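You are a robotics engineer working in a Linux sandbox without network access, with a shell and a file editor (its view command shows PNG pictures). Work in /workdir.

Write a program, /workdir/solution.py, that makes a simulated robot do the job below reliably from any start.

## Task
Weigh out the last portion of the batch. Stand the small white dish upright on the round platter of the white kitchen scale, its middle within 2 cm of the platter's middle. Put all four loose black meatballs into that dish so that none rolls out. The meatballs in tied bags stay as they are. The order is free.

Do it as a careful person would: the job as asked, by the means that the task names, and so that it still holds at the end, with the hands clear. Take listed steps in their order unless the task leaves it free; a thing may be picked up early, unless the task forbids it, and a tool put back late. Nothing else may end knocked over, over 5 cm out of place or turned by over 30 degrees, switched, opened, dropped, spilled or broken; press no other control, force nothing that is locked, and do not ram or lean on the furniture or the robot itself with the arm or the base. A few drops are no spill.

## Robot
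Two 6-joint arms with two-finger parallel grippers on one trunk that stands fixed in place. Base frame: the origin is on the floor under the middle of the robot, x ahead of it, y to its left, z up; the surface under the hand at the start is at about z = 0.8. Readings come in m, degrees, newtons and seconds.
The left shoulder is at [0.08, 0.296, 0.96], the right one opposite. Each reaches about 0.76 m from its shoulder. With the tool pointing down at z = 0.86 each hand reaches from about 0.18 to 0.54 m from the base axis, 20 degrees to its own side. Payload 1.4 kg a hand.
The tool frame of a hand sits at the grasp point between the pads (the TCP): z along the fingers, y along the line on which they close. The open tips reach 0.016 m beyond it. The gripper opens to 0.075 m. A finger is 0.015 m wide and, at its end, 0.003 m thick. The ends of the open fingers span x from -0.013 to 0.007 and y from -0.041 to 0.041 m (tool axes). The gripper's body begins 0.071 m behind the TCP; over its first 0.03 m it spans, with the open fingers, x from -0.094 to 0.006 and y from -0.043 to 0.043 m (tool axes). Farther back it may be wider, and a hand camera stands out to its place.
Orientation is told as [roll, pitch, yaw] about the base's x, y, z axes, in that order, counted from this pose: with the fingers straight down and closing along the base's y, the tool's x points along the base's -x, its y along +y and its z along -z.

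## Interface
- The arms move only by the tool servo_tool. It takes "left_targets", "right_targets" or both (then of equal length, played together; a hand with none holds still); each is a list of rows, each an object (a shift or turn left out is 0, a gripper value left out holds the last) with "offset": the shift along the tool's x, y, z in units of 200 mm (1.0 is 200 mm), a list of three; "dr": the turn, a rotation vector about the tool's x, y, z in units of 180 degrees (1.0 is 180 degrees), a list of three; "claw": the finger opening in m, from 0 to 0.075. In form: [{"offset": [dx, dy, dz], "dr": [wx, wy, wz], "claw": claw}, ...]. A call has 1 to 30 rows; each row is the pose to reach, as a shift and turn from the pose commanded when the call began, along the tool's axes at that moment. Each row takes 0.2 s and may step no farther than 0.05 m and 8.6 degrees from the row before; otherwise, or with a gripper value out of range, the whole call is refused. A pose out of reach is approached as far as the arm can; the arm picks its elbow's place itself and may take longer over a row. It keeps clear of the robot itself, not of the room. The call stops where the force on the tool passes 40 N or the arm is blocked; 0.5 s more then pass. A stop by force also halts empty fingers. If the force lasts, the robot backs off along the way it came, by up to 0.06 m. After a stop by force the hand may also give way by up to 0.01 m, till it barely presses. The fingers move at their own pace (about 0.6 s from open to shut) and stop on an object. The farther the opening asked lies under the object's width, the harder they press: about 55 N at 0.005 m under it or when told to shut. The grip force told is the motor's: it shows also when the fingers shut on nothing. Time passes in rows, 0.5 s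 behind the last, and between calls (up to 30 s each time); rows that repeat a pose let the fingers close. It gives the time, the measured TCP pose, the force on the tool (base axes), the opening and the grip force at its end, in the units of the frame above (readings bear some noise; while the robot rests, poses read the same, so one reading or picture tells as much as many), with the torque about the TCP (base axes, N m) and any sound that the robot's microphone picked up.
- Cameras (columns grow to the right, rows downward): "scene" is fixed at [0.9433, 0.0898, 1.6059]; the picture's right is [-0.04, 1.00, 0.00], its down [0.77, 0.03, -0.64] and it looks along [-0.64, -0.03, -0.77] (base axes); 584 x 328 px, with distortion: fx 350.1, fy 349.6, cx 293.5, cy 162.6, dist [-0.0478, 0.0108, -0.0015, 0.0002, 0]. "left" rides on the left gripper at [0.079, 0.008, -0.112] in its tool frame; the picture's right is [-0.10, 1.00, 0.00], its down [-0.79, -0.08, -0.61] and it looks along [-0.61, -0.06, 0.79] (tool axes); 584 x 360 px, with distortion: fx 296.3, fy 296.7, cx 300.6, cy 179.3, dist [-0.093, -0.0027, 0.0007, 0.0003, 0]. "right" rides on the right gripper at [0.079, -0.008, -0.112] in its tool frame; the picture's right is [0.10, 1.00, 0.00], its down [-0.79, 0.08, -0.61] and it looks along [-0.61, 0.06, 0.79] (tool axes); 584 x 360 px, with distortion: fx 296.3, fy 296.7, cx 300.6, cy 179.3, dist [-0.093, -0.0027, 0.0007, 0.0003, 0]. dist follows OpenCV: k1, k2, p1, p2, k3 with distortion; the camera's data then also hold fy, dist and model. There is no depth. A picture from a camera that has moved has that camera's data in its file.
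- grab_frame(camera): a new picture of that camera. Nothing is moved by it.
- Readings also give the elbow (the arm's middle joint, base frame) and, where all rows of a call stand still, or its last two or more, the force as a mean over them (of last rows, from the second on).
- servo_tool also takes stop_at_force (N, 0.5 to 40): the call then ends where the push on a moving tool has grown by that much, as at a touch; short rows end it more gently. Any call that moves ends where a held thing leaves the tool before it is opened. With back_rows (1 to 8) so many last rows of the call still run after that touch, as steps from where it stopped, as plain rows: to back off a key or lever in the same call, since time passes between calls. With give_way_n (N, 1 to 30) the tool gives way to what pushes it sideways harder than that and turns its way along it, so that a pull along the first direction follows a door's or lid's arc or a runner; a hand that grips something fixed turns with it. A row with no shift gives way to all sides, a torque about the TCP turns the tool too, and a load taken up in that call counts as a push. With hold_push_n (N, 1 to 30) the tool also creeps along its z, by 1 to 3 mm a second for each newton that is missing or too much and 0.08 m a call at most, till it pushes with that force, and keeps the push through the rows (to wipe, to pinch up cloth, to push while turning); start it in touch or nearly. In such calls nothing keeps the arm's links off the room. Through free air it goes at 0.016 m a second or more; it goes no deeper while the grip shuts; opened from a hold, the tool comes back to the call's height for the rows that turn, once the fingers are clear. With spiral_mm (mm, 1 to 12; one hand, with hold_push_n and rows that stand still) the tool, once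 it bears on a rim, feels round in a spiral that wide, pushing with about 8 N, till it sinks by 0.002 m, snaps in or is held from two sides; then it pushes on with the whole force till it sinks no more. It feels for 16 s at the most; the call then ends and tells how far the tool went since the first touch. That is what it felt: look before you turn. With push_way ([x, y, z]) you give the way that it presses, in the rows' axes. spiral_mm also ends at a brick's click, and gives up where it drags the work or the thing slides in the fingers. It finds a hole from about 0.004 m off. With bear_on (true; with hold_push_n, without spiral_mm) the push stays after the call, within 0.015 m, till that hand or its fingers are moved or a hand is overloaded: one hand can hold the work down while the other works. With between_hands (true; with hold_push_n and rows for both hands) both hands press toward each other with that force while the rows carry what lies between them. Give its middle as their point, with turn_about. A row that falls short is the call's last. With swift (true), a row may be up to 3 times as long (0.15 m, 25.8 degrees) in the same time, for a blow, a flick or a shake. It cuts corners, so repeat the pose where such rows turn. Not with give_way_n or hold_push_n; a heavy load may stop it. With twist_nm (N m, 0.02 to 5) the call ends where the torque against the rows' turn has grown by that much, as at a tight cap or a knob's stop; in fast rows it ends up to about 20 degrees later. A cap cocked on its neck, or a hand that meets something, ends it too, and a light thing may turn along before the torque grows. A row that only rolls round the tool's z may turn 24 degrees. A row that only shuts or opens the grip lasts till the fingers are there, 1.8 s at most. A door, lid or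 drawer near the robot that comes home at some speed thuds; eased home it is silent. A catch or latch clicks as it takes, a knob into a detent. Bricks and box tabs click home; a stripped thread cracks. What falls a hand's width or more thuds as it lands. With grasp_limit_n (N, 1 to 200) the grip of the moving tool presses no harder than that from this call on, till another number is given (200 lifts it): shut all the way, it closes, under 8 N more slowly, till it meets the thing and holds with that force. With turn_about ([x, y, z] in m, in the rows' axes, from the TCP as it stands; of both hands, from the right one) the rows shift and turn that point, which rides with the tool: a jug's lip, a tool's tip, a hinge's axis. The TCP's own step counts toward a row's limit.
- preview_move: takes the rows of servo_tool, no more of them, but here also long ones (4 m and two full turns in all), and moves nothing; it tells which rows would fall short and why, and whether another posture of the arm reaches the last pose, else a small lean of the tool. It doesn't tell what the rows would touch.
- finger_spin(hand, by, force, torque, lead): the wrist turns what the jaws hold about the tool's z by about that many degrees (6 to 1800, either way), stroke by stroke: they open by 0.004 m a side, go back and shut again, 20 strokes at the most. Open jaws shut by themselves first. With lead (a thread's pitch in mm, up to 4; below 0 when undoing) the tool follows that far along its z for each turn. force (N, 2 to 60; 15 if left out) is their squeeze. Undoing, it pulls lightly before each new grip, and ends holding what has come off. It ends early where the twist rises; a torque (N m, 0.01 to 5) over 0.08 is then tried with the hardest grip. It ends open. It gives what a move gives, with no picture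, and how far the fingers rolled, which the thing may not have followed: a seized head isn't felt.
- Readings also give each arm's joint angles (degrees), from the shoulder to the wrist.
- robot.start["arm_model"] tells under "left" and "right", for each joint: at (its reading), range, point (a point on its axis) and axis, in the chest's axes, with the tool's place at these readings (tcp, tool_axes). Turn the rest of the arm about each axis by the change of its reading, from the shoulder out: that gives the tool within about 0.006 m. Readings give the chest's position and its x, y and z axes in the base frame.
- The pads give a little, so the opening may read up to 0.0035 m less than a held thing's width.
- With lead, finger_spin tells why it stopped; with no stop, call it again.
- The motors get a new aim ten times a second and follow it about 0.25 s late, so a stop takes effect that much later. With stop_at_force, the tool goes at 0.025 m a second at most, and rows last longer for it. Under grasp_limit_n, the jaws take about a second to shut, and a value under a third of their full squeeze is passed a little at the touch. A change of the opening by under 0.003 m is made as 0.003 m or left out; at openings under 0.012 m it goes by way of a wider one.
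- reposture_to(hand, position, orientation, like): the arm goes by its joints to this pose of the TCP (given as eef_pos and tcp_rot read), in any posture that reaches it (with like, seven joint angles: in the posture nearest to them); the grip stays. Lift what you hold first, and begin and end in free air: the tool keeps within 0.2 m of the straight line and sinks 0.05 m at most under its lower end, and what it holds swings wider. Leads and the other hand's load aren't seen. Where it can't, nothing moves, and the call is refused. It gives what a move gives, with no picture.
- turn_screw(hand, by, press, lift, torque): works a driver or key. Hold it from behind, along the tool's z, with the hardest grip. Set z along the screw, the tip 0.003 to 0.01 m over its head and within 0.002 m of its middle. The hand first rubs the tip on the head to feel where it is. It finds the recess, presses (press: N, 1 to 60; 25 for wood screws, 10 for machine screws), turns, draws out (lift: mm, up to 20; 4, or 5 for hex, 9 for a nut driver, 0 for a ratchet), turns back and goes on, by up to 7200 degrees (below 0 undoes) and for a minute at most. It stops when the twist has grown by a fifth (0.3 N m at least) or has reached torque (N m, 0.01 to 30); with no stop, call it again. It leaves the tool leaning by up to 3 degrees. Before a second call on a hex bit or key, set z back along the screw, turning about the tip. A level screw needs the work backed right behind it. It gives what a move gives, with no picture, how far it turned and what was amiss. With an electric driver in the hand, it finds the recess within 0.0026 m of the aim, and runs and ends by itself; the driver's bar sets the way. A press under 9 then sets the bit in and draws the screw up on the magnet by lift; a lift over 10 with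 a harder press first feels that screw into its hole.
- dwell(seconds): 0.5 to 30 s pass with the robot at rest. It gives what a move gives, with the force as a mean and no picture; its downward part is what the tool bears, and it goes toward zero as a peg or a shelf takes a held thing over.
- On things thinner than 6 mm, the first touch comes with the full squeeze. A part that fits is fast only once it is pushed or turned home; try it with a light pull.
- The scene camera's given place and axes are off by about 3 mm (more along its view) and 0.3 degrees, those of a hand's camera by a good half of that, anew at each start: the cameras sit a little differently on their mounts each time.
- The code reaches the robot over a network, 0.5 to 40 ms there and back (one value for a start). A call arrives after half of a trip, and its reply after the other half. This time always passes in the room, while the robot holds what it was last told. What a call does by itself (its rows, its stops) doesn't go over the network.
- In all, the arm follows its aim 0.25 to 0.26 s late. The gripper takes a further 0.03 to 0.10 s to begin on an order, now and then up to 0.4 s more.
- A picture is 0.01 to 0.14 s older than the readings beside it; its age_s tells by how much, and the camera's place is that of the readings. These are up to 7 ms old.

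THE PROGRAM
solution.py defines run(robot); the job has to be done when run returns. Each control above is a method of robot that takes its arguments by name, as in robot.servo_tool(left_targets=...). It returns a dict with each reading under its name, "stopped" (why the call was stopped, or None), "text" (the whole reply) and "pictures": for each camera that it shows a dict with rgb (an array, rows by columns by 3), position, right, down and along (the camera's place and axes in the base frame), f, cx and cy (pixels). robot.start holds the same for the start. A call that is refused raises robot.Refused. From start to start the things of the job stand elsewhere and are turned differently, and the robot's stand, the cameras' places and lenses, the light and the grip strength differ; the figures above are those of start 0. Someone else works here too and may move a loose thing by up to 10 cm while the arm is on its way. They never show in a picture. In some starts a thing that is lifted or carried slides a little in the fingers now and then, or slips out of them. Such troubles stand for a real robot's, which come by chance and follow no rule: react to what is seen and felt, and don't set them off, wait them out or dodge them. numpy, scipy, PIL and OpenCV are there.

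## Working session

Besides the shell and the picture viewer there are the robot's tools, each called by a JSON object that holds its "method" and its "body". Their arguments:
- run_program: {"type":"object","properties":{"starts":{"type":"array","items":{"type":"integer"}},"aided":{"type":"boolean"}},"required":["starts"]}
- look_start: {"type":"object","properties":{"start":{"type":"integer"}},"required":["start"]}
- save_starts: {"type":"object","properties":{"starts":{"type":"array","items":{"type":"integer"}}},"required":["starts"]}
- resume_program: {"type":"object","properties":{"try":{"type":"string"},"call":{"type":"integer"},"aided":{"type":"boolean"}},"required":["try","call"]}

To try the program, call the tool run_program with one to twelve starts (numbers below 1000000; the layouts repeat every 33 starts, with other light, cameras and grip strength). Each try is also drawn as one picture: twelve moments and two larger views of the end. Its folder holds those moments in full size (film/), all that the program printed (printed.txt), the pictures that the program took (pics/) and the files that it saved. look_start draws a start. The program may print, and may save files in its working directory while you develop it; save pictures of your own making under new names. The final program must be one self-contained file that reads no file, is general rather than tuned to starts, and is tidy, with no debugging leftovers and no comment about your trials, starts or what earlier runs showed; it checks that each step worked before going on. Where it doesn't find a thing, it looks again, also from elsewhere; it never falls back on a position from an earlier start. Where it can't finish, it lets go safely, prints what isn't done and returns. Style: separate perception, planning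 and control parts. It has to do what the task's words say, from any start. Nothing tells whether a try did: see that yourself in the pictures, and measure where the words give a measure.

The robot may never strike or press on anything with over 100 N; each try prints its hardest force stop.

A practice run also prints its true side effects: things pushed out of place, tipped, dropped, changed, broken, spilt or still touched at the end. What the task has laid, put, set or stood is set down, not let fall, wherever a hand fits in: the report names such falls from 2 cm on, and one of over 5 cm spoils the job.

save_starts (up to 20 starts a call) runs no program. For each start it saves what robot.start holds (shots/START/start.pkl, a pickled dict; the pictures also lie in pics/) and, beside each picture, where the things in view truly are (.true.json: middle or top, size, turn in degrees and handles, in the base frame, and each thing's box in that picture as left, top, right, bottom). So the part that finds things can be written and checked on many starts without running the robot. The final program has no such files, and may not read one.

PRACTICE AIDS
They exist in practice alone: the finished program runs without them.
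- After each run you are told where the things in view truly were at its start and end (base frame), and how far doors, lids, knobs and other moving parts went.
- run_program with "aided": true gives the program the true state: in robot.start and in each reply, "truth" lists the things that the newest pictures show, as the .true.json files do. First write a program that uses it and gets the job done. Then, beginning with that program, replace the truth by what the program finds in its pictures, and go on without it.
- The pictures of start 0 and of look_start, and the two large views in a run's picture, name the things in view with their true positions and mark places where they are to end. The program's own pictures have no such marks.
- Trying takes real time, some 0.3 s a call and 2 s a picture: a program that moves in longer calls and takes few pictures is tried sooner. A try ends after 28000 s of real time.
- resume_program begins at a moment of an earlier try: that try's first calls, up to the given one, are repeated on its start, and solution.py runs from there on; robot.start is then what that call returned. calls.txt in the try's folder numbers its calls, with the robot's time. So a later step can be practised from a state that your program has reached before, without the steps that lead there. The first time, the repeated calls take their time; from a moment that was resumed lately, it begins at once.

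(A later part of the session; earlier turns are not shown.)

```bash
cd /workdir/dev; cat src/b_perception.py
```

```text
# ==================================================================== perception

# Edge points of a thing in its own frame. Seen from the camera along a tangent, the right side is
# the darker one where the sign is 1, the lighter one where it is -1, and either where it is 0.
Outline = namedtuple('Outline', 'points tangents signs')


def join(*outlines):
    return Outline(*(np.concatenate(part) for part in zip(*outlines)))


def ring(count):
    angles = (np.arange(count) + 0.5) * 2 * np.pi / count
    return np.stack([np.cos(angles), np.sin(angles), np.zeros(count)], -1)


def circle_outline(radius, z, sign, count):
    return Outline(radius * ring(count) + z * UP, np.cross(UP, ring(count)), np.full(count, sign))


def line_outline(start, end, sign, count):
    tangent = unit(np.subtract(end, start))
    return Outline(np.linspace(start, end, count), np.tile(tangent, (count, 1)), np.full(count, sign))


def box_outline(box, z, sign, spacing):
    a, b, radius = box[0] - box[2], box[1] - box[2], box[2]
    corners = circle_outline(radius, z, sign, 4 * round(np.pi * radius / 2 / spacing))
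    corners.points[:, :2] += np.sign(corners.points[:, :2]) * [a, b]
    sides = [line_outline((s * a, s * box[1], z), (-s * a, s * box[1], z), sign, round(2 * a / spacing))
             for s in (-1, 1)]
    ends = [line_outline((s * box[0], -s * b, z), (s * box[0], s * b, z), sign, round(2 * b / spacing))
            for s in (-1, 1)]
    return join(corners, *sides, *ends)


def key_strip_outline(z=0.0286):
    return join(line_outline((-0.129, -0.07, z), (-0.129, 0.066, z), 1, 36),
                line_outline((-0.1025, -0.07, z), (-0.1025, 0.066, z), -1, 36),
                line_outline((-0.124, 0.003, z), (-0.107, 0.003, z), 1, 8),
                line_outline((-0.124, 0.064, z), (-0.107, 0.064, z), -1, 6),
                line_outline((-0.124, -0.0735, z), (-0.107, -0.0735, z), -1, 8))


def fingertip_outline():
    """The edges of the open fingers as the hand's camera sees them, in the tool frame."""
    corners = np.array([(0.0065, 0.044, -0.012), (0.0065, 0.04, 0.0145), (0.004, 0.0378, 0.0155),
                        (-0.0065, 0.0375, 0.014), (-0.026, 0.0375, -0.012)])
    return join(*(line_outline(a * (1, side, 1), b * (1, side, 1), -side, count)
                  for side in (1, -1) for a, b, count in zip(corners[:-1], corners[1:], (12, 3, 8, 8))))


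OUTLINES = {
    'tray': join(box_outline(TRAY_BOX, 0.046, 1, 0.011), box_outline(TRAY_BOX, 0.046, 0, 0.016),
                 box_outline(TRAY_OPENING, TRAY_HEIGHT, -1, 0.011)),
    'scale': join(circle_outline(PLATTER_RADIUS, PLATTER_HEIGHT, 1, 50), key_strip_outline()),
    'dish': circle_outline(DISH_RADIUS - DISH_WALL / 2, DISH_HEIGHT, 0, 60),
    'ball': circle_outline(BALL_RADIUS, 0.0, -1, 32),
    'fingers': fingertip_outline(),
}
ROUGHNESS = {'tray': 0.0005, 'scale': 0.0005, 'dish': 0.001, 'ball': 0.0012, 'fingers': 0.0002}
RIMS = {'tray': (TRAY_OPENING, 0.013, TRAY_HEIGHT), 'dish': ((DISH_RADIUS - DISH_WALL,) * 3, DISH_WALL, DISH_HEIGHT)}


class View:
    """One picture with its camera. A hand's picture has the arm's joint readings and is placed in the tool frame."""

    def __init__(self, picture, joints=None):
        self.joints = joints
        self.position = np.array(picture['position'], float)
        self.axes = Rotation.from_matrix(np.array([picture[k] for k in ('right', 'down', 'along')]).T).as_matrix()
        self.focal = np.array([picture['f'], picture.get('fy', picture['f'])])
        self.centre = np.array([picture['cx'], picture['cy']])
        self.dist = np.array(picture.get('dist', np.zeros(5)), float)
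        self.light = np.log(picture['rgb'].astype(np.float32).mean(2) + 15)
        self.free = np.zeros(self.light.shape, np.uint8)
        self.free[2:-2, 2:-2] = 1

    def placed(self, position, axes):
        view = copy.copy(self)
        view.position, view.axes = position, axes
        return view

    def project(self, points):
        local = (points - self.position) @ self.axes
        depth = np.maximum(local[..., 2], 1e-4)
        x, y = local[..., 0] / depth, local[..., 1] / depth
        r2 = np.minimum(x * x + y * y, 2.5)
        k1, k2, p1, p2, k3 = self.dist
        gain = 1 + r2 * (k1 + r2 * (k2 + r2 * k3))
        return np.stack([x * gain + 2 * p1 * x * y + p2 * (r2 + 2 * x * x),
                         y * gain + p1 * (r2 + 2 * y * y) + 2 * p2 * x * y], -1) * self.focal + self.centre

    def scale(self, points):
        """Pixels per metre at these points."""
        return self.focal[0] / np.linalg.norm(points - self.position, axis=-1)

    def facing(self, points):
        """Axes at these points whose z points at the camera."""
        z = unit(self.position - points)
        x = unit(np.cross(z, self.axes[:, 1]))
        return np.stack([x, np.cross(z, x), z], -1)

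    def sees(self, points):
        """Whether points fall within the picture and clear of the robot."""
        return sample(self.free, self.project(points), cv2.INTER_NEAREST) > 0

    def cover(self, points, margin):
        """Leave out the part of the picture that a convex body takes up."""
        points = points[(points - self.position) @ self.axes[:, 2] > 0.01]
        if len(points):
            hull = cv2.convexHull(np.clip(self.project(points), -4000, 4000).round().astype(np.int32))
            cv2.fillConvexPoly(self.free, hull, 0)
            cv2.polylines(self.free, [hull], True, 0, 2 * margin)

    def gradient(self, blur):
        smooth = cv2.GaussianBlur(self.light, (0, 0), blur)
        return np.dstack([cv2.Sobel(smooth, -1, 1, 0), cv2.Sobel(smooth, -1, 0, 1)]) * (blur / 8)

    def flat_slopes(self, grid, faint):
        """Slopes of brightness over a level grid, as complex numbers whose size saturates above faint."""
        flat = cv2.GaussianBlur(sample(self.light, self.project(grid)), (0, 0), 0.8)
        slope = (cv2.Sobel(flat, -1, 0, 1) + 1j * cv2.Sobel(flat, -1, 1, 0)) / 8 * self.sees(grid)
        return (slope / (np.abs(slope) + faint)).astype(np.complex64)


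def sample(image, pixels, interpolation=cv2.INTER_LINEAR):
    flat = np.clip(pixels, -9999, 9999).astype(np.float32).reshape(-1, 2)
    padded = np.resize(flat, (len(flat) // 1024 + 1, 1024, 2))
    values = cv2.remap(image, padded, None, interpolation)
    return values.reshape(-1, *image.shape[2:])[:len(flat)].reshape(pixels.shape[:-1] + image.shape[2:])


GRID_STEP = 0.002


def ground_grid(z, area=WORK_AREA):
    x, y = np.meshgrid(np.arange(*area[0], GRID_STEP), np.arange(*area[1], GRID_STEP), indexing='ij')
    return np.stack([x, y, np.full_like(x, z)], -1)


def best_place(grid, scores, foot, yaw=0.0):
    x, y, _ = grid[np.unravel_index(scores.argmax(), scores.shape)]
    return scores.max(), standing(x, y, foot, yaw)


def search_outline(view, name, yaws):
    """The score and the pose of the best fit of an outline anywhere on the table."""
    points, tangents, signs = OUTLINES[name]
    grid = ground_grid(TABLE)
    size = [cv2.getOptimalDFTSize(n + int(np.linalg.norm(points, axis=1).max() / GRID_STEP)) for n in grid.shape[:2]]
    layers = []
    for z, signed in set(zip(points[:, 2], signs != 0)):
        slopes = view.flat_slopes(grid + z * UP, 0.04)
        field = slopes if signed else slopes ** 2 / (np.abs(slopes) + 1e-6)
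        layers.append(((points[:, 2] == z) & ((signs != 0) == signed), fft.fft2(field, size)))
    found = []
    for yaw in yaws:
        rot = turn_about(2, yaw).T
        cells = np.round(points @ rot / GRID_STEP).astype(int)[:, :2]
        lefts = tangents @ rot @ [1j, -1, 0]
        weights = np.where(signs == 0, lefts ** 2, signs * lefts) / len(signs)
        total = 0
        for members, spectrum in layers:
            kernel = np.zeros(size, np.complex64)
            np.add.at(kernel, tuple(cells[members].T), weights[members])
            total = total + spectrum * np.conj(fft.fft2(kernel))
        found.append(best_place(grid, fft.ifft2(total).real[:grid.shape[0], :grid.shape[1]], TABLE, yaw))
    return max(found, key=lambda pair: pair[0])


def search_dish(view, foot, allowed):
    """The score and the pose of the ring of the dish's size whose weaker half is clearest."""
    grid = ground_grid(foot + DISH_HEIGHT)
    slopes = view.flat_slopes(grid, 0.004)
    votes = []
    for x, y, _ in ring(24):
        across = slopes * np.complex64(x - 1j * y)
        radial = np.abs(across.real) - np.abs(across.imag)
        radii = (DISH_RADIUS + np.array([-0.004, -0.002, 0, 0.002])) / GRID_STEP
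        votes.append(np.max([np.roll(radial, (-round(r * x), -round(r * y)), (0, 1)) for r in radii], 0))
    return best_place(grid, np.sort(votes, 0)[:12].mean(0) * allowed(grid), foot)


def edge_strength(slope, signs):
    return np.where(signs == 0, np.abs(slope), -slope * signs)


def nearest_edges(gradient, pixels, normals, signs, reach):
    """How far along its normal the strongest edge within reach lies from each pixel, and how clear it is."""
    offsets = reach[:, None] * np.linspace(-1, 1, 33)
    slopes = sample(gradient, pixels[:, None] + offsets[..., None] * normals[:, None], cv2.INTER_CUBIC)
    strength = edge_strength((slopes * normals[:, None]).sum(-1), signs[:, None])
    best = strength.argmax(1)
    clear = np.tanh(np.maximum(strength.max(1) - 0.005, 0) / 0.02) * (best % 32 > 0)
    return offsets[np.arange(len(best)), best], clear


def align_edges(view, pixels, normals, signs, motions):
    """The mix of the possible motions of these pixels that lays them best on edges, by random search."""
    random = np.random.default_rng(0)
    _, sizes, ways = np.linalg.svd(np.einsum('nik,ni->nk', motions, normals), full_matrices=False)
    ways = ways[sizes > np.sqrt(len(pixels)) * 0.6]
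    motions = (motions @ ways.T).reshape(len(pixels) * 2, len(ways))
    mean, spread = np.zeros(len(ways)), np.eye(len(ways))
    for _ in range(14 if len(ways) else 0):
        mixes = random.multivariate_normal(mean, spread, 1200)
        moves = (mixes @ motions.T).reshape(len(mixes), -1, 2)
        blur = np.clip(0.4 * (moves * normals).sum(-1).std(0).mean(), 1.0, 6.0)
        slopes = sample(view.gradient(blur) * view.free[..., None], pixels + moves)
        strength = np.tanh(edge_strength((slopes * normals).sum(-1), signs) / 0.1) * np.where(signs == 0, 0.7, 1)
        best = mixes[np.argsort((mixes ** 2).sum(1) * 0.7 - strength.sum(1))[:60]]
        mean, spread = best.mean(0), np.atleast_2d(np.cov(best.T)) * 1.3
    return mean @ ways


def spread_of(shift, turned):
    return np.concatenate([np.broadcast_to(shift, 3), np.broadcast_to(turned, 3)])


class Estimate:
    """A Kalman filter over the errors of the arm and the cameras, and over the poses of the things."""

    ERRORS = {'joints': np.array([0.7, 1.0, 0.8, 3.5, 1.8, 1.8]), 'arm': spread_of(0.004, 0.4),
              'mount': spread_of((0.0015, 0.0015, 0.002), 0.2), 'scene': spread_of((0.003, 0.003, 0.006), 0.3)}
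    DRIFT = {'arm': spread_of(0.0016, 0.4), 'scene': spread_of(0.0002, 0.0),
             'dish': spread_of((0.0015, 0.0015, 0.0), 0.0)}
    FRESH = {'tray': spread_of((0.008, 0.008, 0.0005), (0.1, 0.1, 2.5)),
             'scale': spread_of((0.008, 0.008, 0.0005), (0.1, 0.1, 2.5)),
             'dish': spread_of((0.005, 0.005, 0.0007), (0.5, 0.5, 0.0)),
             'ball': spread_of((0.003, 0.003, 0.001), 0.0)}
    IN_HAND = spread_of(0.005, (8.0, 8.0, 0.0))
    ROWS = {name: i for i, name in enumerate([*ERRORS, *FRESH])}

    def __init__(self, kinematics):
        self.kinematics = kinematics
        self.state = np.zeros((len(self.ROWS), 6))
        self.cov = np.diag(np.concatenate([*self.ERRORS.values(), *self.FRESH.values()]) ** 2)
        self.known = set()

    def __getitem__(self, name):
        return self.state[self.ROWS[name]].copy()

    def place(self, name, pose, spread=None):
        """Start anew with a thing at about this pose."""
        block = slice(6 * self.ROWS[name], 6 * self.ROWS[name] + 6)
        self.state[self.ROWS[name]] = pose
        self.cov[block, :] = self.cov[:, block] = 0
        self.cov[block, block] = np.diag((self.FRESH[name] if spread is None else spread) ** 2)
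        self.known.add(name)

    def loosen(self, name, spread):
        block = slice(6 * self.ROWS[name], 6 * self.ROWS[name] + 6)
        self.cov[block, block] += np.diag(spread ** 2)

    def moved(self, step):
        other = copy.copy(self)
        other.state = self.state + step.reshape(-1, 6)
        return other

    def arm(self):
        """The kinematics that tell where the tool truly is."""
        return self.kinematics.corrected(self['joints'], self['arm'][:3], self['arm'][3:])

    def camera(self, view):
        """The view with its camera where it truly is."""
        error = self['scene' if view.joints is None else 'mount']
        position, axes = view.position + view.axes @ error[:3], view.axes @ turn(error[3:])
        if view.joints is not None:
            tcp, tool = self.arm().forward(view.joints)
            position, axes = tcp + tool @ position, tool @ axes
        return view.placed(position, axes)

    def in_sight(self, camera, points):
        """Whether the camera sees these points past the robot and past the rims of the tray and the dish."""
        visible = camera.sees(points)
        for name in self.known & set(RIMS):
            opening, width, height = RIMS[name]
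            local, eye = to_local(self[name], points), to_local(self[name], camera.position)
            at_rim = local + (eye - local) * ((height - local[..., 2:]) / (eye[2] - local[..., 2:]))
            gap = box_distance(at_rim, opening)
            visible &= (local[..., 2] > height - 0.004) | np.where(box_distance(local, opening) < 0, gap < 0, gap > width)
        return visible

    def edges(self, view, names):
        """The camera, and the points and tangents of these things' outlines in the base frame."""
        camera, points, tangents = self.camera(view), [], []
        for name in names:
            if name == 'fingers':
                origin, axes = self.arm().forward(view.joints)
            else:
                origin = self[name][:3]
                axes = camera.facing(origin) if name == 'ball' else axes_of(self[name])
            points.append(OUTLINES[name].points @ axes.T + origin)
            tangents.append(OUTLINES[name].tangents @ axes.T)
        return camera, np.vstack(points), np.vstack(tangents)

    def linearised(self, view, names, root):
        """The outlines' pixels, their normals, how root's columns move them, their visibility and their scale."""
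        camera, points, tangents = self.edges(view, names)
        pixels = camera.project(points)
        normals = unit(camera.project(points + 1e-4 * tangents) - pixels)[:, ::-1] * [-1, 1]
        shifted = [self.moved(0.01 * column).edges(view, names) for column in root.T]
        motions = np.stack([(other.project(moved) - pixels) / 0.01 for other, moved, _ in shifted], -1)
        return pixels, normals, motions, self.in_sight(camera, points), camera.scale(points)

    def fitted(self, view, names):
        """The estimate after this picture, and for each thing in sight the share of its outline that fits."""
        owners = np.concatenate([np.full(len(OUTLINES[name].signs), i) for i, name in enumerate(names)])
        signs = np.concatenate([OUTLINES[name].signs for name in names])
        roughness = np.array([ROUGHNESS[name] for name in names])[owners]
        sizes = np.sqrt(np.diag(self.cov)) + 1e-12
        values, vectors = np.linalg.eigh(self.cov / np.outer(sizes, sizes))
        root = sizes[:, None] * vectors[:, values > 1e-9] * np.sqrt(values[values > 1e-9])
        count = root.shape[1]
        pixels, normals, motions, visible, _ = self.linearised(view, names, root)
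        if not visible.any():
            return self, {}
        mix = np.zeros(count + len(names))
        mix[:count] = align_edges(view, pixels[visible], normals[visible], signs[visible], motions[visible])
        pixels, normals, motions, visible, scale = self.moved(root @ mix[:count]).linearised(view, names, root)
        noise = np.hypot(0.5, roughness * scale)
        swelling = np.eye(len(names))[owners] * noise[:, None] * 0.7
        rows = np.hstack([np.einsum('nik,ni->nk', motions, normals), swelling])
        gradient, origin = view.gradient(0.9), mix.copy()
        for slack in (3.0, 2.0, 1.0, 1.0):
            shift = rows @ (mix - origin)
            offsets, clear = nearest_edges(gradient, pixels + shift[:, None] * normals, normals, signs, slack + 2 * noise)
            target = offsets + rows @ mix
            for _ in range(3):
                misfit = (target - rows @ mix) / noise
                weights = 0.3 * visible * clear / (1 + misfit ** 2) / noise ** 2
                information = np.eye(len(mix)) + rows.T @ (rows * weights[:, None])
                mix = np.linalg.solve(information, rows.T @ (weights * target))
        result = self.moved(root @ mix[:count])
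        result.cov = root @ np.linalg.inv(information)[:count, :count] @ root.T
        fits = clear * (np.abs(misfit) < 1.5)
        return result, {name: fits[visible & (owners == i)].mean() for i, name in enumerate(names)
                        if visible[owners == i].mean() > 0.3}
```

```bash
cd /workdir/dev; cat src/c_eyes.py
```

```text
def resting_spots(estimate, place):
    """A grid of the centres that a ball can have in the tray, or elsewhere on the table."""
    spots = ground_grid(TABLE + BALL_RADIUS).reshape(-1, 3)
    from_rim = box_distance(to_local(estimate['tray'], spots), TRAY_OPENING)
    if place == 'tray':
        return spots[from_rim < -0.018] + TRAY_FLOOR * UP
    on_scale = to_local(estimate['scale'], spots)
    spots[box_distance(on_scale - [SCALE_OFFSET, 0, 0], SCALE_BOX) < -0.005, 2] += SCALE_HEIGHT
    spots[np.linalg.norm(on_scale[:, :2], axis=1) < PLATTER_RADIUS, 2] = TABLE + PLATTER_HEIGHT + BALL_RADIUS
    return spots[(from_rim > 0.005) & (np.linalg.norm((spots - estimate['dish'][:3])[:, :2], axis=1) > 0.036)]


def ball_outlines(camera, centres, radius, count=20):
    return centres[:, None] + radius * ring(count) @ np.swapaxes(camera.facing(centres), 1, 2)


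def share_in_sight(estimate, camera, centres):
    return estimate.in_sight(camera, ball_outlines(camera, centres, BALL_RADIUS)).mean(1)


def ball_scores(estimate, camera, spots):
    """How much of a sharp outline of a ball's size each spot has, less what is light within it."""
    outlines = ball_outlines(camera, spots, BALL_RADIUS)
    visible = estimate.in_sight(camera, outlines)
    centres = camera.project(spots)[:, None]
    spokes = camera.project(outlines) - centres
    ways, gradient, votes = unit(spokes), camera.gradient(1.0), 0
    for share in np.linspace(0.8, 1.2, 7):
        slopes = sample(gradient, centres + share * spokes)
        outward = (slopes * ways).sum(-1) - np.abs(slopes[..., 0] * ways[..., 1] - slopes[..., 1] * ways[..., 0])
        votes = np.maximum(votes, np.tanh(outward / 0.07) * (1 - 5 * (share - 1) ** 2))
    core = np.median(sample(camera.light, centres + 0.4 * spokes), axis=1, keepdims=True)
    light = np.clip((sample(camera.light, centres + 0.7 * spokes) - core - 0.25) / 0.3, 0, 1)
    return ((votes - 1.5 * light) * visible).sum(1) / np.maximum(visible.sum(1), 14)


def find_balls(estimate, camera, spots, least):
    """The centres of the balls at these spots that score at least that much, the clearest first."""
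    spots = spots[estimate.in_sight(camera, spots)]
    cores = np.median(sample(camera.light, camera.project(ball_outlines(camera, spots, 0.5 * BALL_RADIUS, 8))), axis=1)
    spots = spots[cores < np.percentile(camera.light, 90) - 0.65]
    scores, found = ball_scores(estimate, camera, spots), []
    while scores.max(initial=0) > least:
        distances = np.linalg.norm(spots - spots[scores.argmax()], axis=1)
        weights = np.maximum(scores - 0.85 * scores.max(), 0) * (distances < 0.006)
        found.append((weights @ spots / weights.sum(), scores.max()))
        scores = scores * (distances > 1.5 * BALL_RADIUS)
    return found


def find_balls_in_dish(estimate, camera, most):
    """The centres, in the dish's frame, of at most so many balls that best cover what is dark inside the dish."""
    dish, grid = estimate['dish'], ground_grid(0.0, ((-0.05, 0.051),) * 2).reshape(-1, 3)
    radii = np.linalg.norm(grid, axis=1)
    mouth = to_base(dish, grid[radii < DISH_RADIUS - 0.004] + DISH_HEIGHT * UP)
    mouth = mouth[camera.sees(mouth)]
    around = to_base(dish, grid[np.abs(radii - DISH_RADIUS) < 0.003] + DISH_HEIGHT * UP)
    white = np.percentile(sample(camera.light, camera.project(around)), 70)
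    dark = np.clip((white - 0.6 - sample(camera.light, camera.project(mouth))) / 0.15, -1, 1)
    spots = grid[radii < 0.0255] + (DISH_FLOOR + BALL_RADIUS) * UP
    rays, offsets = unit(mouth - camera.position), to_base(dish, spots) - camera.position
    covers = (offsets ** 2).sum(1)[:, None] - (offsets @ rays.T) ** 2 < (0.95 * BALL_RADIUS) ** 2
    apart = np.linalg.norm(spots[:, None] - spots, axis=-1) > 1.7 * BALL_RADIUS
    price = 0.25 * np.pi * (BALL_RADIUS / GRID_STEP) ** 2

    def with_best_added(chosen):
        gains = covers @ (dark * ~covers[chosen].any(0)) * apart[chosen].all(0)
        return chosen + [gains.argmax()] if gains.max() > price and len(chosen) < most else chosen

    trials = []
    for first in np.flatnonzero(covers @ dark > price)[::5] if most > 0 else ():
        chosen = [first]
        for _ in range(BALL_COUNT - 1):
            chosen = with_best_added(chosen)
        for _ in range(2 * BALL_COUNT):
            chosen = with_best_added(chosen[1:])
        trials.append(chosen)
    return spots[max(trials, key=lambda chosen: dark @ covers[chosen].any(0) - price * len(chosen), default=[])]


def cover_hand(view, tcp, axes, opening):
    """Leave the gripper out of its own camera's picture."""
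    body = np.array([(x, y, z) for x in (-0.094, 0.0065) for y in (-0.055, 0.055) for z in (-0.064, -0.09)])
    for levels in (FINGER[:3, 0], FINGER[2:, 0]):
        for finger in finger_points(opening, levels):
            view.cover(finger.reshape(-1, 3) @ axes.T + tcp, 5)
    view.cover(body @ axes.T + tcp, 5)


class Eyes:
    """Takes pictures and keeps the estimate up to date with them."""

    FITS = {'scale': 0.45, 'tray': 0.36, 'dish': 0.45, 'ball': 0.33}
    CLEAR_BALL = 0.48

    def __init__(self, robot, arm, other_arm):
        self.robot, self.arm, self.other_arm = robot, arm, other_arm
        self.estimate = Estimate(arm.kinematics)
        view, (tcp, tool) = View(robot.start['pictures']['left']), arm.kinematics.forward(arm.joints)
        self.mount = (view.position - tcp) @ tool, tool.T @ view.axes

    def take(self, camera, hidden):
        """A new picture in which the robot is covered, and with it these points of the tool frame."""
        picture = self.robot.grab_frame(camera=camera)['pictures'][camera]
        if camera == 'scene':
            view = View(picture)
            self.estimate.loosen('scene', Estimate.DRIFT['scene'])
            for part in (arm_parts(self.estimate.arm(), self.arm.joints, self.arm.opening)
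                         + arm_parts(self.other_arm.kinematics, self.other_arm.joints, FULLY_OPEN)):
                self.estimate.camera(view).cover(part, 3)
            return view
        view = View(picture, self.arm.joints).placed(*self.mount)
        self.estimate.loosen('arm', Estimate.DRIFT['arm'])
        if self.arm.opening > FULLY_OPEN - 0.0005:
            fitted, fits = self.estimate.fitted(view, ['fingers'])
            if fits.get('fingers', 0) > 0.7:
                self.estimate = fitted
        tcp, axes = self.estimate.arm().forward(view.joints)
        cover_hand(self.estimate.camera(view), tcp, axes, self.arm.opening)
        self.estimate.camera(view).cover(hidden @ axes.T + tcp, 8)
        return view

    def track(self, view):
        """Correct the estimate by the things that fit the picture; give those and the ones that don't fit."""
        names, missed = sorted(self.estimate.known), set()
        while names:
            fitted, fits = self.estimate.fitted(view, names)
            worst = min(fits, key=lambda name: fits[name] - self.FITS[name], default=None)
            if worst is None or fits[worst] >= self.FITS[worst]:
                self.estimate = fitted
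                return set(fits), missed
            names.remove(worst)
            missed.add(worst)
        return set(), missed

    def search(self, view, name):
        """Look for a thing all over the table, and forget it if it isn't found."""
        camera = self.estimate.camera(view)
        self.estimate.known.discard(name)
        if name != 'dish':
            score, pose = search_outline(camera, name, range(-180, 180, 4) if name == 'scale' else range(-90, 90, 3))
        elif 'scale' in self.estimate.known:
            def from_scale(grid):
                return box_distance(to_local(self.estimate['scale'], grid) - [SCALE_OFFSET, 0, 0], SCALE_BOX)
            score, pose = max(search_dish(camera, TABLE, lambda grid: from_scale(grid) > 0.02),
                              search_dish(camera, TABLE + PLATTER_HEIGHT, lambda grid: from_scale(grid) < 0),
                              key=lambda pair: pair[0])
        else:
            return
        if score > {'scale': 0.45, 'tray': 0.33, 'dish': 0.65}[name]:
            self.estimate.place(name, pose)

    def look(self, camera, search=False, hidden=NO_POINTS):
        """Take a picture and learn from it. With search, things that are unknown or have moved are sought."""
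        view = self.take(camera, hidden)
        self.estimate.loosen('dish', Estimate.DRIFT['dish'])
        before = copy.deepcopy(self.estimate)
        seen, missed = self.track(view)
        wanted = [name for name in ('scale', 'tray', 'dish')
                  if name not in self.estimate.known or (name in missed and camera == 'scene')]
        if search and wanted:
            self.estimate = before
            for name in wanted:
                self.search(view, name)
            seen, missed = self.track(view)
            self.estimate.known -= missed & set(wanted)
        return Sight(self.estimate.camera(view), seen, missed)

    def balls(self, sights, place):
        """The centres of the balls at that place that any of these sights shows."""
        spots, balls = resting_spots(self.estimate, place), []
        for sight in sights:
            for centre, _ in find_balls(self.estimate, sight.camera, spots, self.CLEAR_BALL):
                if all(np.linalg.norm(centre - other) > 1.5 * BALL_RADIUS for other in balls):
                    balls.append(centre)
        return balls

    def balls_in_dish(self, sight, most):
        return find_balls_in_dish(self.estimate, sight.camera, most)


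Sight = namedtuple('Sight', 'camera seen missed')
```

```bash
cd /workdir/dev; cat src/d_planning.py src/e_control.py
```

```text
# ====================================================================== planning

# A pose of the tool at a thing: the TCP's offset from the thing, the tool's axes, the way from there
# to where the approach begins, and the opening that the fingers have room for.
Grip = namedtuple('Grip', 'offset axes retreat opening')


class Setback(Exception):
    """A step can't be done or didn't work."""


class Slip(Setback):
    """The fingers have lost what they were to hold."""


class Obstacles:
    """The things that the hand and its load have to keep clear of."""

    def __init__(self, estimate, balls=(), without=()):
        self.poses = {name: estimate[name] for name in estimate.known - {'ball', *without}}
        self.balls = list(balls)

    def distance(self, points):
        """Signed distances of points from the things. A floor counts as a little farther than it is."""
        z = points[..., 2]
        gaps = [z - TABLE + 0.002, np.maximum(SIDE_LIMIT - points[..., 1], z - SIDE_HEIGHT)]
        if 'tray' in self.poses:
            local = to_local(self.poses['tray'], points)
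            inset = -box_distance(local, TRAY_BOX)
            gaps.append(self.from_section(inset, local[..., 2], TRAY_SECTION))
        if 'dish' in self.poses:
            local = to_local(self.poses['dish'], points)
            radius = np.linalg.norm(local[..., :2], axis=-1)
            gaps.append(self.from_section(radius, local[..., 2], DISH_SECTION) - DISH_WALL / 2)
        if 'scale' in self.poses:
            local = to_local(self.poses['scale'], points)
            gaps.append(np.maximum(box_distance(local - [SCALE_OFFSET, 0, 0], SCALE_BOX), local[..., 2] - PLATTER_HEIGHT))
        gaps += [np.linalg.norm(points - ball, axis=-1) - BALL_RADIUS + 0.002 for ball in self.balls]
        return np.min(gaps, 0)

    @staticmethod
    def from_section(across, z, section):
        beneath = z < np.interp(across, *section.T, left=-1, right=-1)
        return section_distance(across, z, section) * np.where(beneath, -1, 1)

    def room(self, tcps, axes, points):
        """The least distance of points in the tool frame from the things, for each tool pose."""
        return self.distance(points @ np.swapaxes(axes, 1, 2) + tcps[:, None]).min(1)


def combinations(*ranges):
    return [values.ravel() for values in np.meshgrid(*ranges, indexing='ij')]


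def angle_between(axes, other):
    return np.degrees(np.linalg.norm(rotvec_of(axes @ other.T), axis=-1))


def ball_points():
    return BALL_RADIUS * unit(np.array([way for way in itertools.product((-1.0, 0.0, 1.0), repeat=3) if any(way)]))


def dish_points():
    profile = [(0.022, 0.0), *(DISH_SECTION[1:] + [DISH_WALL / 2, 0])]
    return np.vstack([radius * ring(12) + z * UP for radius, z in profile])


def serving_spots(served):
    """Spots for the next ball in the dish's frame, and costs that grow as they leave less room for four in a ring."""
    spots = 0.02 * ring(24) + (DISH_FLOOR + BALL_RADIUS) * UP
    gaps = np.linalg.norm(spots[:, None] - served, axis=-1)
    misfits = [sum((np.roll(gaps[:, i], 6 * corner) for i, corner in enumerate(corners)), np.zeros(len(spots)))
               for corners in itertools.permutations((1, 2, 3), len(served))]
    lifts = np.sqrt(np.maximum((2 * BALL_RADIUS) ** 2 - gaps ** 2, 0)).max(1, initial=0)
    return spots, lifts, 300 * np.min(misfits, 0) + 300 * lifts


class Planner:
    """Plans from the arm's present joint angles, with the arm and the things as they are now estimated."""

    def __init__(self, kinematics, joints, obstacles):
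        self.kinematics, self.joints, self.obstacles = kinematics, joints, obstacles
        self.tcp, self.axes = kinematics.forward(joints)

    def choose(self, thing, offsets, axes, retreats, costs, opening, wanted=0.007, least=-0.002):
        """The cost and the best of these grips. What is lacking of the wanted room adds steeply to the costs."""
        costs = costs + 0.012 * angle_between(axes, self.axes)
        points, best = hand_points(opening), (np.inf, None)
        for batch in np.array_split(np.argsort(costs), len(costs) // 150 + 1):
            if costs[batch[0]] >= best[0]:
                break
            usable = np.ones(len(batch), bool)
            for share in (0, 1):
                q, reached = self.kinematics.inverse(thing + offsets[batch] + share * retreats[batch], axes[batch])
                usable &= reached & self.kinematics.at_ease(q)
            batch = batch[usable]
            if len(batch):
                room = np.min([self.obstacles.room(thing + offsets[batch] + share * retreats[batch], axes[batch], points)
                               for share in (0, 0.15, 0.35, 0.65)], 0)
                lacking = 1000 * np.maximum(wanted - room, 0)
                totals = np.where(room > least, costs[batch] + 0.7 * lacking + 0.3 * lacking ** 2, np.inf)
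                i = batch[totals.argmin()]
                best = min(best, (totals.min(), Grip(offsets[i], axes[i], retreats[i], opening)), key=lambda pair: pair[0])
        return best

    @staticmethod
    def best_of(choices, purpose):
        cost, grip = min(choices, key=lambda pair: pair[0])
        if np.isinf(cost):
            raise Setback(f'no room or reach to {purpose}')
        return grip

    def orientations(self, place, headings, pitches, leans):
        """Axes of the tool at a place, and a cost that grows as they depart from straight down."""
        heading, pitch, lean = combinations(headings, pitches, leans)
        costs = 0.005 * np.abs(heading) + 0.04 * np.abs(pitch) + 0.08 * np.abs(lean)
        return tool_axes(self.kinematics.heading(place) + heading, pitch, lean), costs

    def lookout(self, place, distance):
        """Joint angles at which the hand's camera has a clear view of a place."""
        axes, costs = self.orientations(place, (-30, 0, 30), range(0, 60, 4), (0,))
        offsets = -axes @ [0.15 * distance, 0, distance]
        grip = self.best_of([self.choose(place, offsets, axes, 0 * offsets, costs, FULLY_OPEN, 0.03, 0.02)], 'look')
        return self.joints_at(place + grip.offset, grip.axes)

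    def take_ball(self, ball):
        axes, costs = self.orientations(ball, range(-90, 91, 10), range(-15, 51, 3), (-12, -6, 0, 6, 12))
        retreats = -axes[..., 2] * (0.062 / -axes[:, 2, 2])[:, None]
        options = [(BALL_GRIP, 0.044, 0.0), (BALL_GRIP, 0.038, 1.5), (BALL_GRIP + [0.002, 0, 0.001], 0.038, 2.5)]
        return self.best_of([self.choose(ball, -axes @ point, axes, retreats, costs + extra, opening)
                             for point, opening, extra in options], 'take a meatball')

    def serve_ball(self, dish, served, held, width):
        """Where and how to let go of a ball that is held at this point of the tool: far spots first, and low."""
        spots, lifts, crowding = serving_spots(served)
        crowding -= 100 * spots @ self.bearing(dish[:3])[0]
        axes, costs = self.orientations(dish[:3], range(-90, 91, 15), range(0, 51, 6), (-24, -12, 0, 12, 24))
        which, drop, way = combinations(np.argsort(crowding)[:8], (0.006, 0.009, 0.012, 0.015), range(len(axes)))
        drop = np.maximum(drop, lifts[which] + 0.001)
        centres = to_base(dish, spots[which]) + drop[:, None] * UP
        retreats = 0.045 * unit(UP - 1.5 * axes[way, :, 2])
        choice = self.choose(dish[:3], centres - dish[:3] - axes[way] @ held, axes[way], retreats,
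                             0.6 * costs[way] + crowding[which] + 450 * drop, width + 0.008, 0.0055)
        return self.best_of([choice], 'set the meatball into the dish')

    def take_dish(self, dish, goal):
        """A pinch on the rim, with the fingers along the wall, that also lets the dish be set down at the goal."""
        azimuth, spin = combinations(range(0, 360, 5), (-90, 90))
        around = turn_about(2, azimuth)
        axes = around @ turn_about(1, RIM_SLOPE) @ turn_about(2, spin) @ DOWN_POSE
        offsets = around @ RIM_POINT - axes @ RIM_GRIP
        outward = turn(-10 * self.bearing(goal)[1])
        q, reached = self.kinematics.inverse(goal + offsets @ outward.T, outward @ axes)
        reached &= self.kinematics.at_ease(q)
        costs = np.array([0.0 if reached[spin == way].any() else 20.0 for way in spin])
        tilt = axes_of(np.append(dish[:5], 0))
        axes, offsets = tilt @ axes, offsets @ tilt.T
        costs += 0.02 * np.abs(self.kinematics.inverse(dish[:3] + offsets, axes)[0][:, 5])
        retreats = -0.06 * axes[..., 2]
        return self.best_of([self.choose(dish[:3], offsets, axes, retreats, costs + extra, opening, 0.005, -0.005)
                             for opening, extra in ((0.028, 0.0), (0.02, 1.5), (0.014, 4.0))], 'take the dish')

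    def set_dish(self, goal, dish):
        """The tool's pose that stands the held dish, now at this pose, on the goal, as level as the reach allows."""
        outward, sideways = self.bearing(goal)
        yaw, tilt, short = combinations(range(0, 360, 6), (0, 3, 6, 9, 12), (0.0, 0.004, 0.008))
        level = turn(-tilt[:, None] * sideways) @ turn_about(2, yaw) @ axes_of(dish).T
        feet = DISH_SECTION[1, 0] * np.sin(np.radians(tilt))[:, None] * UP - short[:, None] * outward
        axes, offsets = level @ self.axes, feet + level @ (self.tcp - dish[:3])
        retreats = np.tile(0.025 * UP - 0.012 * outward, (len(axes), 1))
        return self.best_of([self.choose(goal, offsets, axes, retreats, 0.7 * tilt + 700 * short, 0.02, 0.004)],
                            'set the dish down')

    def bearing(self, place):
        """The level directions away from the shoulder, and to the left of that, at a place."""
        return turn_about(2, self.kinematics.heading(place)).T[:2]

    def joints_at(self, tcp, axes):
        q, reached = self.kinematics.inverse(tcp, axes)
        if not np.all(reached):
            raise Setback('a pose is out of reach')
        return q

    def line(self, tcp, swing=0.0):
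        """A joint path that takes the tool along a straight line while the fingers swing outward."""
        shares = np.linspace(0, 1, 7)[1:, None]
        sideways = self.bearing(self.tcp)[1]
        return self.joints_at(self.tcp + shares * (tcp - self.tcp), turn(-swing * shares * sideways) @ self.axes)

    def rise(self, shift):
        """A straight joint path upward, along which the fingers swing outward as far as the reach calls for."""
        for swing in range(0, 30, 2):
            try:
                return self.line(self.tcp + shift, swing)
            except Setback:
                continue
        return np.array([self.joints - shift[2] / 0.008 * SHOULDER])

    def transit(self, goal, points):
        """A joint path to the goal, arched by the shoulder no more than it takes to clear the things."""
        shares = np.linspace(0, 1, 21)[:, None]
        paths = [self.joints + shares * (goal - self.joints) - arch * np.sin(np.pi * shares) ** 0.6 * SHOULDER
                 for arch in (0, 2, 4, 6, 9, 12, 16, 22)]
        for path in paths:
            room = self.obstacles.room(*self.kinematics.forward(path), points)
            if np.all(room >= np.minimum(0.018, np.interp(shares[:, 0], (0, 1), room[[0, -1]])) - 0.002):
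                return path[1:]
        raise Setback('no clear path')

# ======================================================================= control

class Arm:
    """Moves an arm along joint paths.

    A joint trails its command by its play, so the command leads the aim by that much; at a reversal
    the lead changes over gradually. What the joints still miss their aim by is learned as a bias,
    which holds through short moves.
    """

    PLAY = np.array([0.18, 0.78, 0.27, 0.35, 0.25, 0.27])
    LEAD_RATE = np.array([4.0, 2.0, 1.5, 1.5, 4.0, 4.0])
    BIAS_GAIN = 0.65
    LEAST_STEP = 0.003
    TOUCH, PINCH, NO_LIMIT = 0.35, 0.95, 200
    SQUEEZE_DOUBT = 0.8

    def __init__(self, robot, hand):
        self.robot, self.hand = robot, hand
        self.kinematics = Kinematics(robot.start, hand)
        self.read(robot.start)
        self.start_afresh()

    def start_afresh(self):
        self.aim, self.lead, self.bias = self.joints, np.zeros(6), np.zeros(6)

    def read(self, reply):
        self.joints = np.array(reply[f'{self.hand}_joint angles'])[self.kinematics.used]
        self.opening, self.squeeze = reply[f'{self.hand}_opening'], reply[f'{self.hand}_grip_force']

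    def send(self, rows, **options):
        try:
            reply = self.robot.servo_tool(**{f'{self.hand}_targets': rows}, **options)
        except self.robot.Refused as refusal:
            raise Setback(f'a move was refused ({refusal})') from refusal
        self.read(reply)
        return reply

    def move(self, commands):
        """Go through these commands, of which the first is the present one."""
        tcps, axes = self.kinematics.forward(commands)
        reply = self.send([{'offset': (shift / 0.2).tolist(), 'dr': (twist / np.pi).tolist()}
                           for shift, twist in zip((tcps[1:] - tcps[0]) @ axes[0], rotvec_of(axes[0].T @ axes[1:]))])
        if reply['stopped'] or 'out of reach' in reply['text']:
            self.start_afresh()
            raise (Slip if 'left the tool' in reply['text'] else Setback)(reply['stopped'] or 'a row was out of reach')

    def rows_along(self, commands, step):
        """Commands at even steps along these, the first and the last included."""
        tcps, axes = self.kinematics.forward(commands)
        turned = np.degrees(np.linalg.norm(rotvec_of(axes[1:] @ np.swapaxes(axes[:-1], 1, 2)), axis=1))
        lengths = np.maximum(np.linalg.norm(np.diff(tcps, axis=0), axis=1) / step, turned / 5.5)
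        marks = np.append(0, np.cumsum(lengths + 1e-6))
        times = np.append(np.linspace(0, marks[-1], int(marks[-1]) + 2), marks[-1])
        return np.stack([np.interp(times, marks, column) for column in commands.T], -1)

    def follow(self, path, step, blocked=False):
        """Go along a joint path in rows no longer than step. A miss that came from being blocked fades out."""
        kept = np.clip(1.5 - np.abs(path - self.joints).max(1, keepdims=True) / 16, 0, 1)
        if blocked:
            kept *= np.linspace(0.8, 0, len(path))[:, None]
        biases = kept * (self.bias + self.BIAS_GAIN * (self.aim - self.bias - self.joints))
        commands = [self.aim + self.lead]
        for aim, share in itertools.product(path + biases, (0.25, 1.0)):
            change = share * (aim - self.aim)
            self.aim, self.lead = self.aim + change, np.clip(self.lead + self.LEAD_RATE * change, -self.PLAY, self.PLAY)
            commands.append(self.aim + self.lead)
        self.bias = biases[-1]
        rows = self.rows_along(np.array(commands), step)
        try:
            for first in range(0, len(rows) - 1, 30):
                self.move(rows[first:first + 31])
        except Slip:
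            if not self.grips():
                raise
            self.follow(path[np.abs(path - self.joints).max(1).argmin():], step)
        if np.linalg.norm(np.subtract(*self.kinematics.forward(np.array([path[-1], self.joints]))[0])) > 0.025:
            raise Setback('the hand did not arrive')

    def set_fingers(self, opening):
        self.send([{'claw': float(opening)}], grasp_limit_n=self.NO_LIMIT)

    def shut(self, force):
        """Close the fingers on a hard thing with no more than this force, and let them settle."""
        self.send([{'claw': 0.0}], grasp_limit_n=force)
        self.read(self.robot.dwell(seconds=0.7))

    def mean_squeeze(self, *limits):
        """The grip force, averaged over as many readings as it takes to tell it from these limits."""
        readings = [self.squeeze]
        while len(readings) < 2 or (len(readings) < 8 and self.SQUEEZE_DOUBT / np.sqrt(len(readings))
                                    > np.abs(np.mean(readings) - limits).min() / np.clip(max(readings), 0.25, 1)):
            self.read(self.robot.dwell(seconds=0.5))
            readings.append(self.squeeze)
        return np.mean(readings)

    def grips(self):
        """Whether the fingers press on something."""
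        return self.squeeze > 2 * self.TOUCH or self.mean_squeeze(self.TOUCH) > 0.75 * self.TOUCH

    def pinch(self, widest, narrowest):
        """Take a soft thing of about such a width lightly, and tell whether it was there.

        The fingers overshoot if they close any farther once they touch. So every try is their one
        least step from just clear of the thing, and a try that comes out too loose is begun anew.
        """
        wide = widest + self.LEAST_STEP
        while wide > narrowest + self.LEAST_STEP:
            self.set_fingers(wide)
            for _ in range(2):
                self.set_fingers(self.opening - 0.85 * self.LEAST_STEP)
            squeeze = self.mean_squeeze(self.TOUCH, self.PINCH)
            if squeeze > self.PINCH:
                return True
            wide = min(self.opening + (0.005 if squeeze > self.TOUCH else 0.004), wide - 0.0006)
        return False
```

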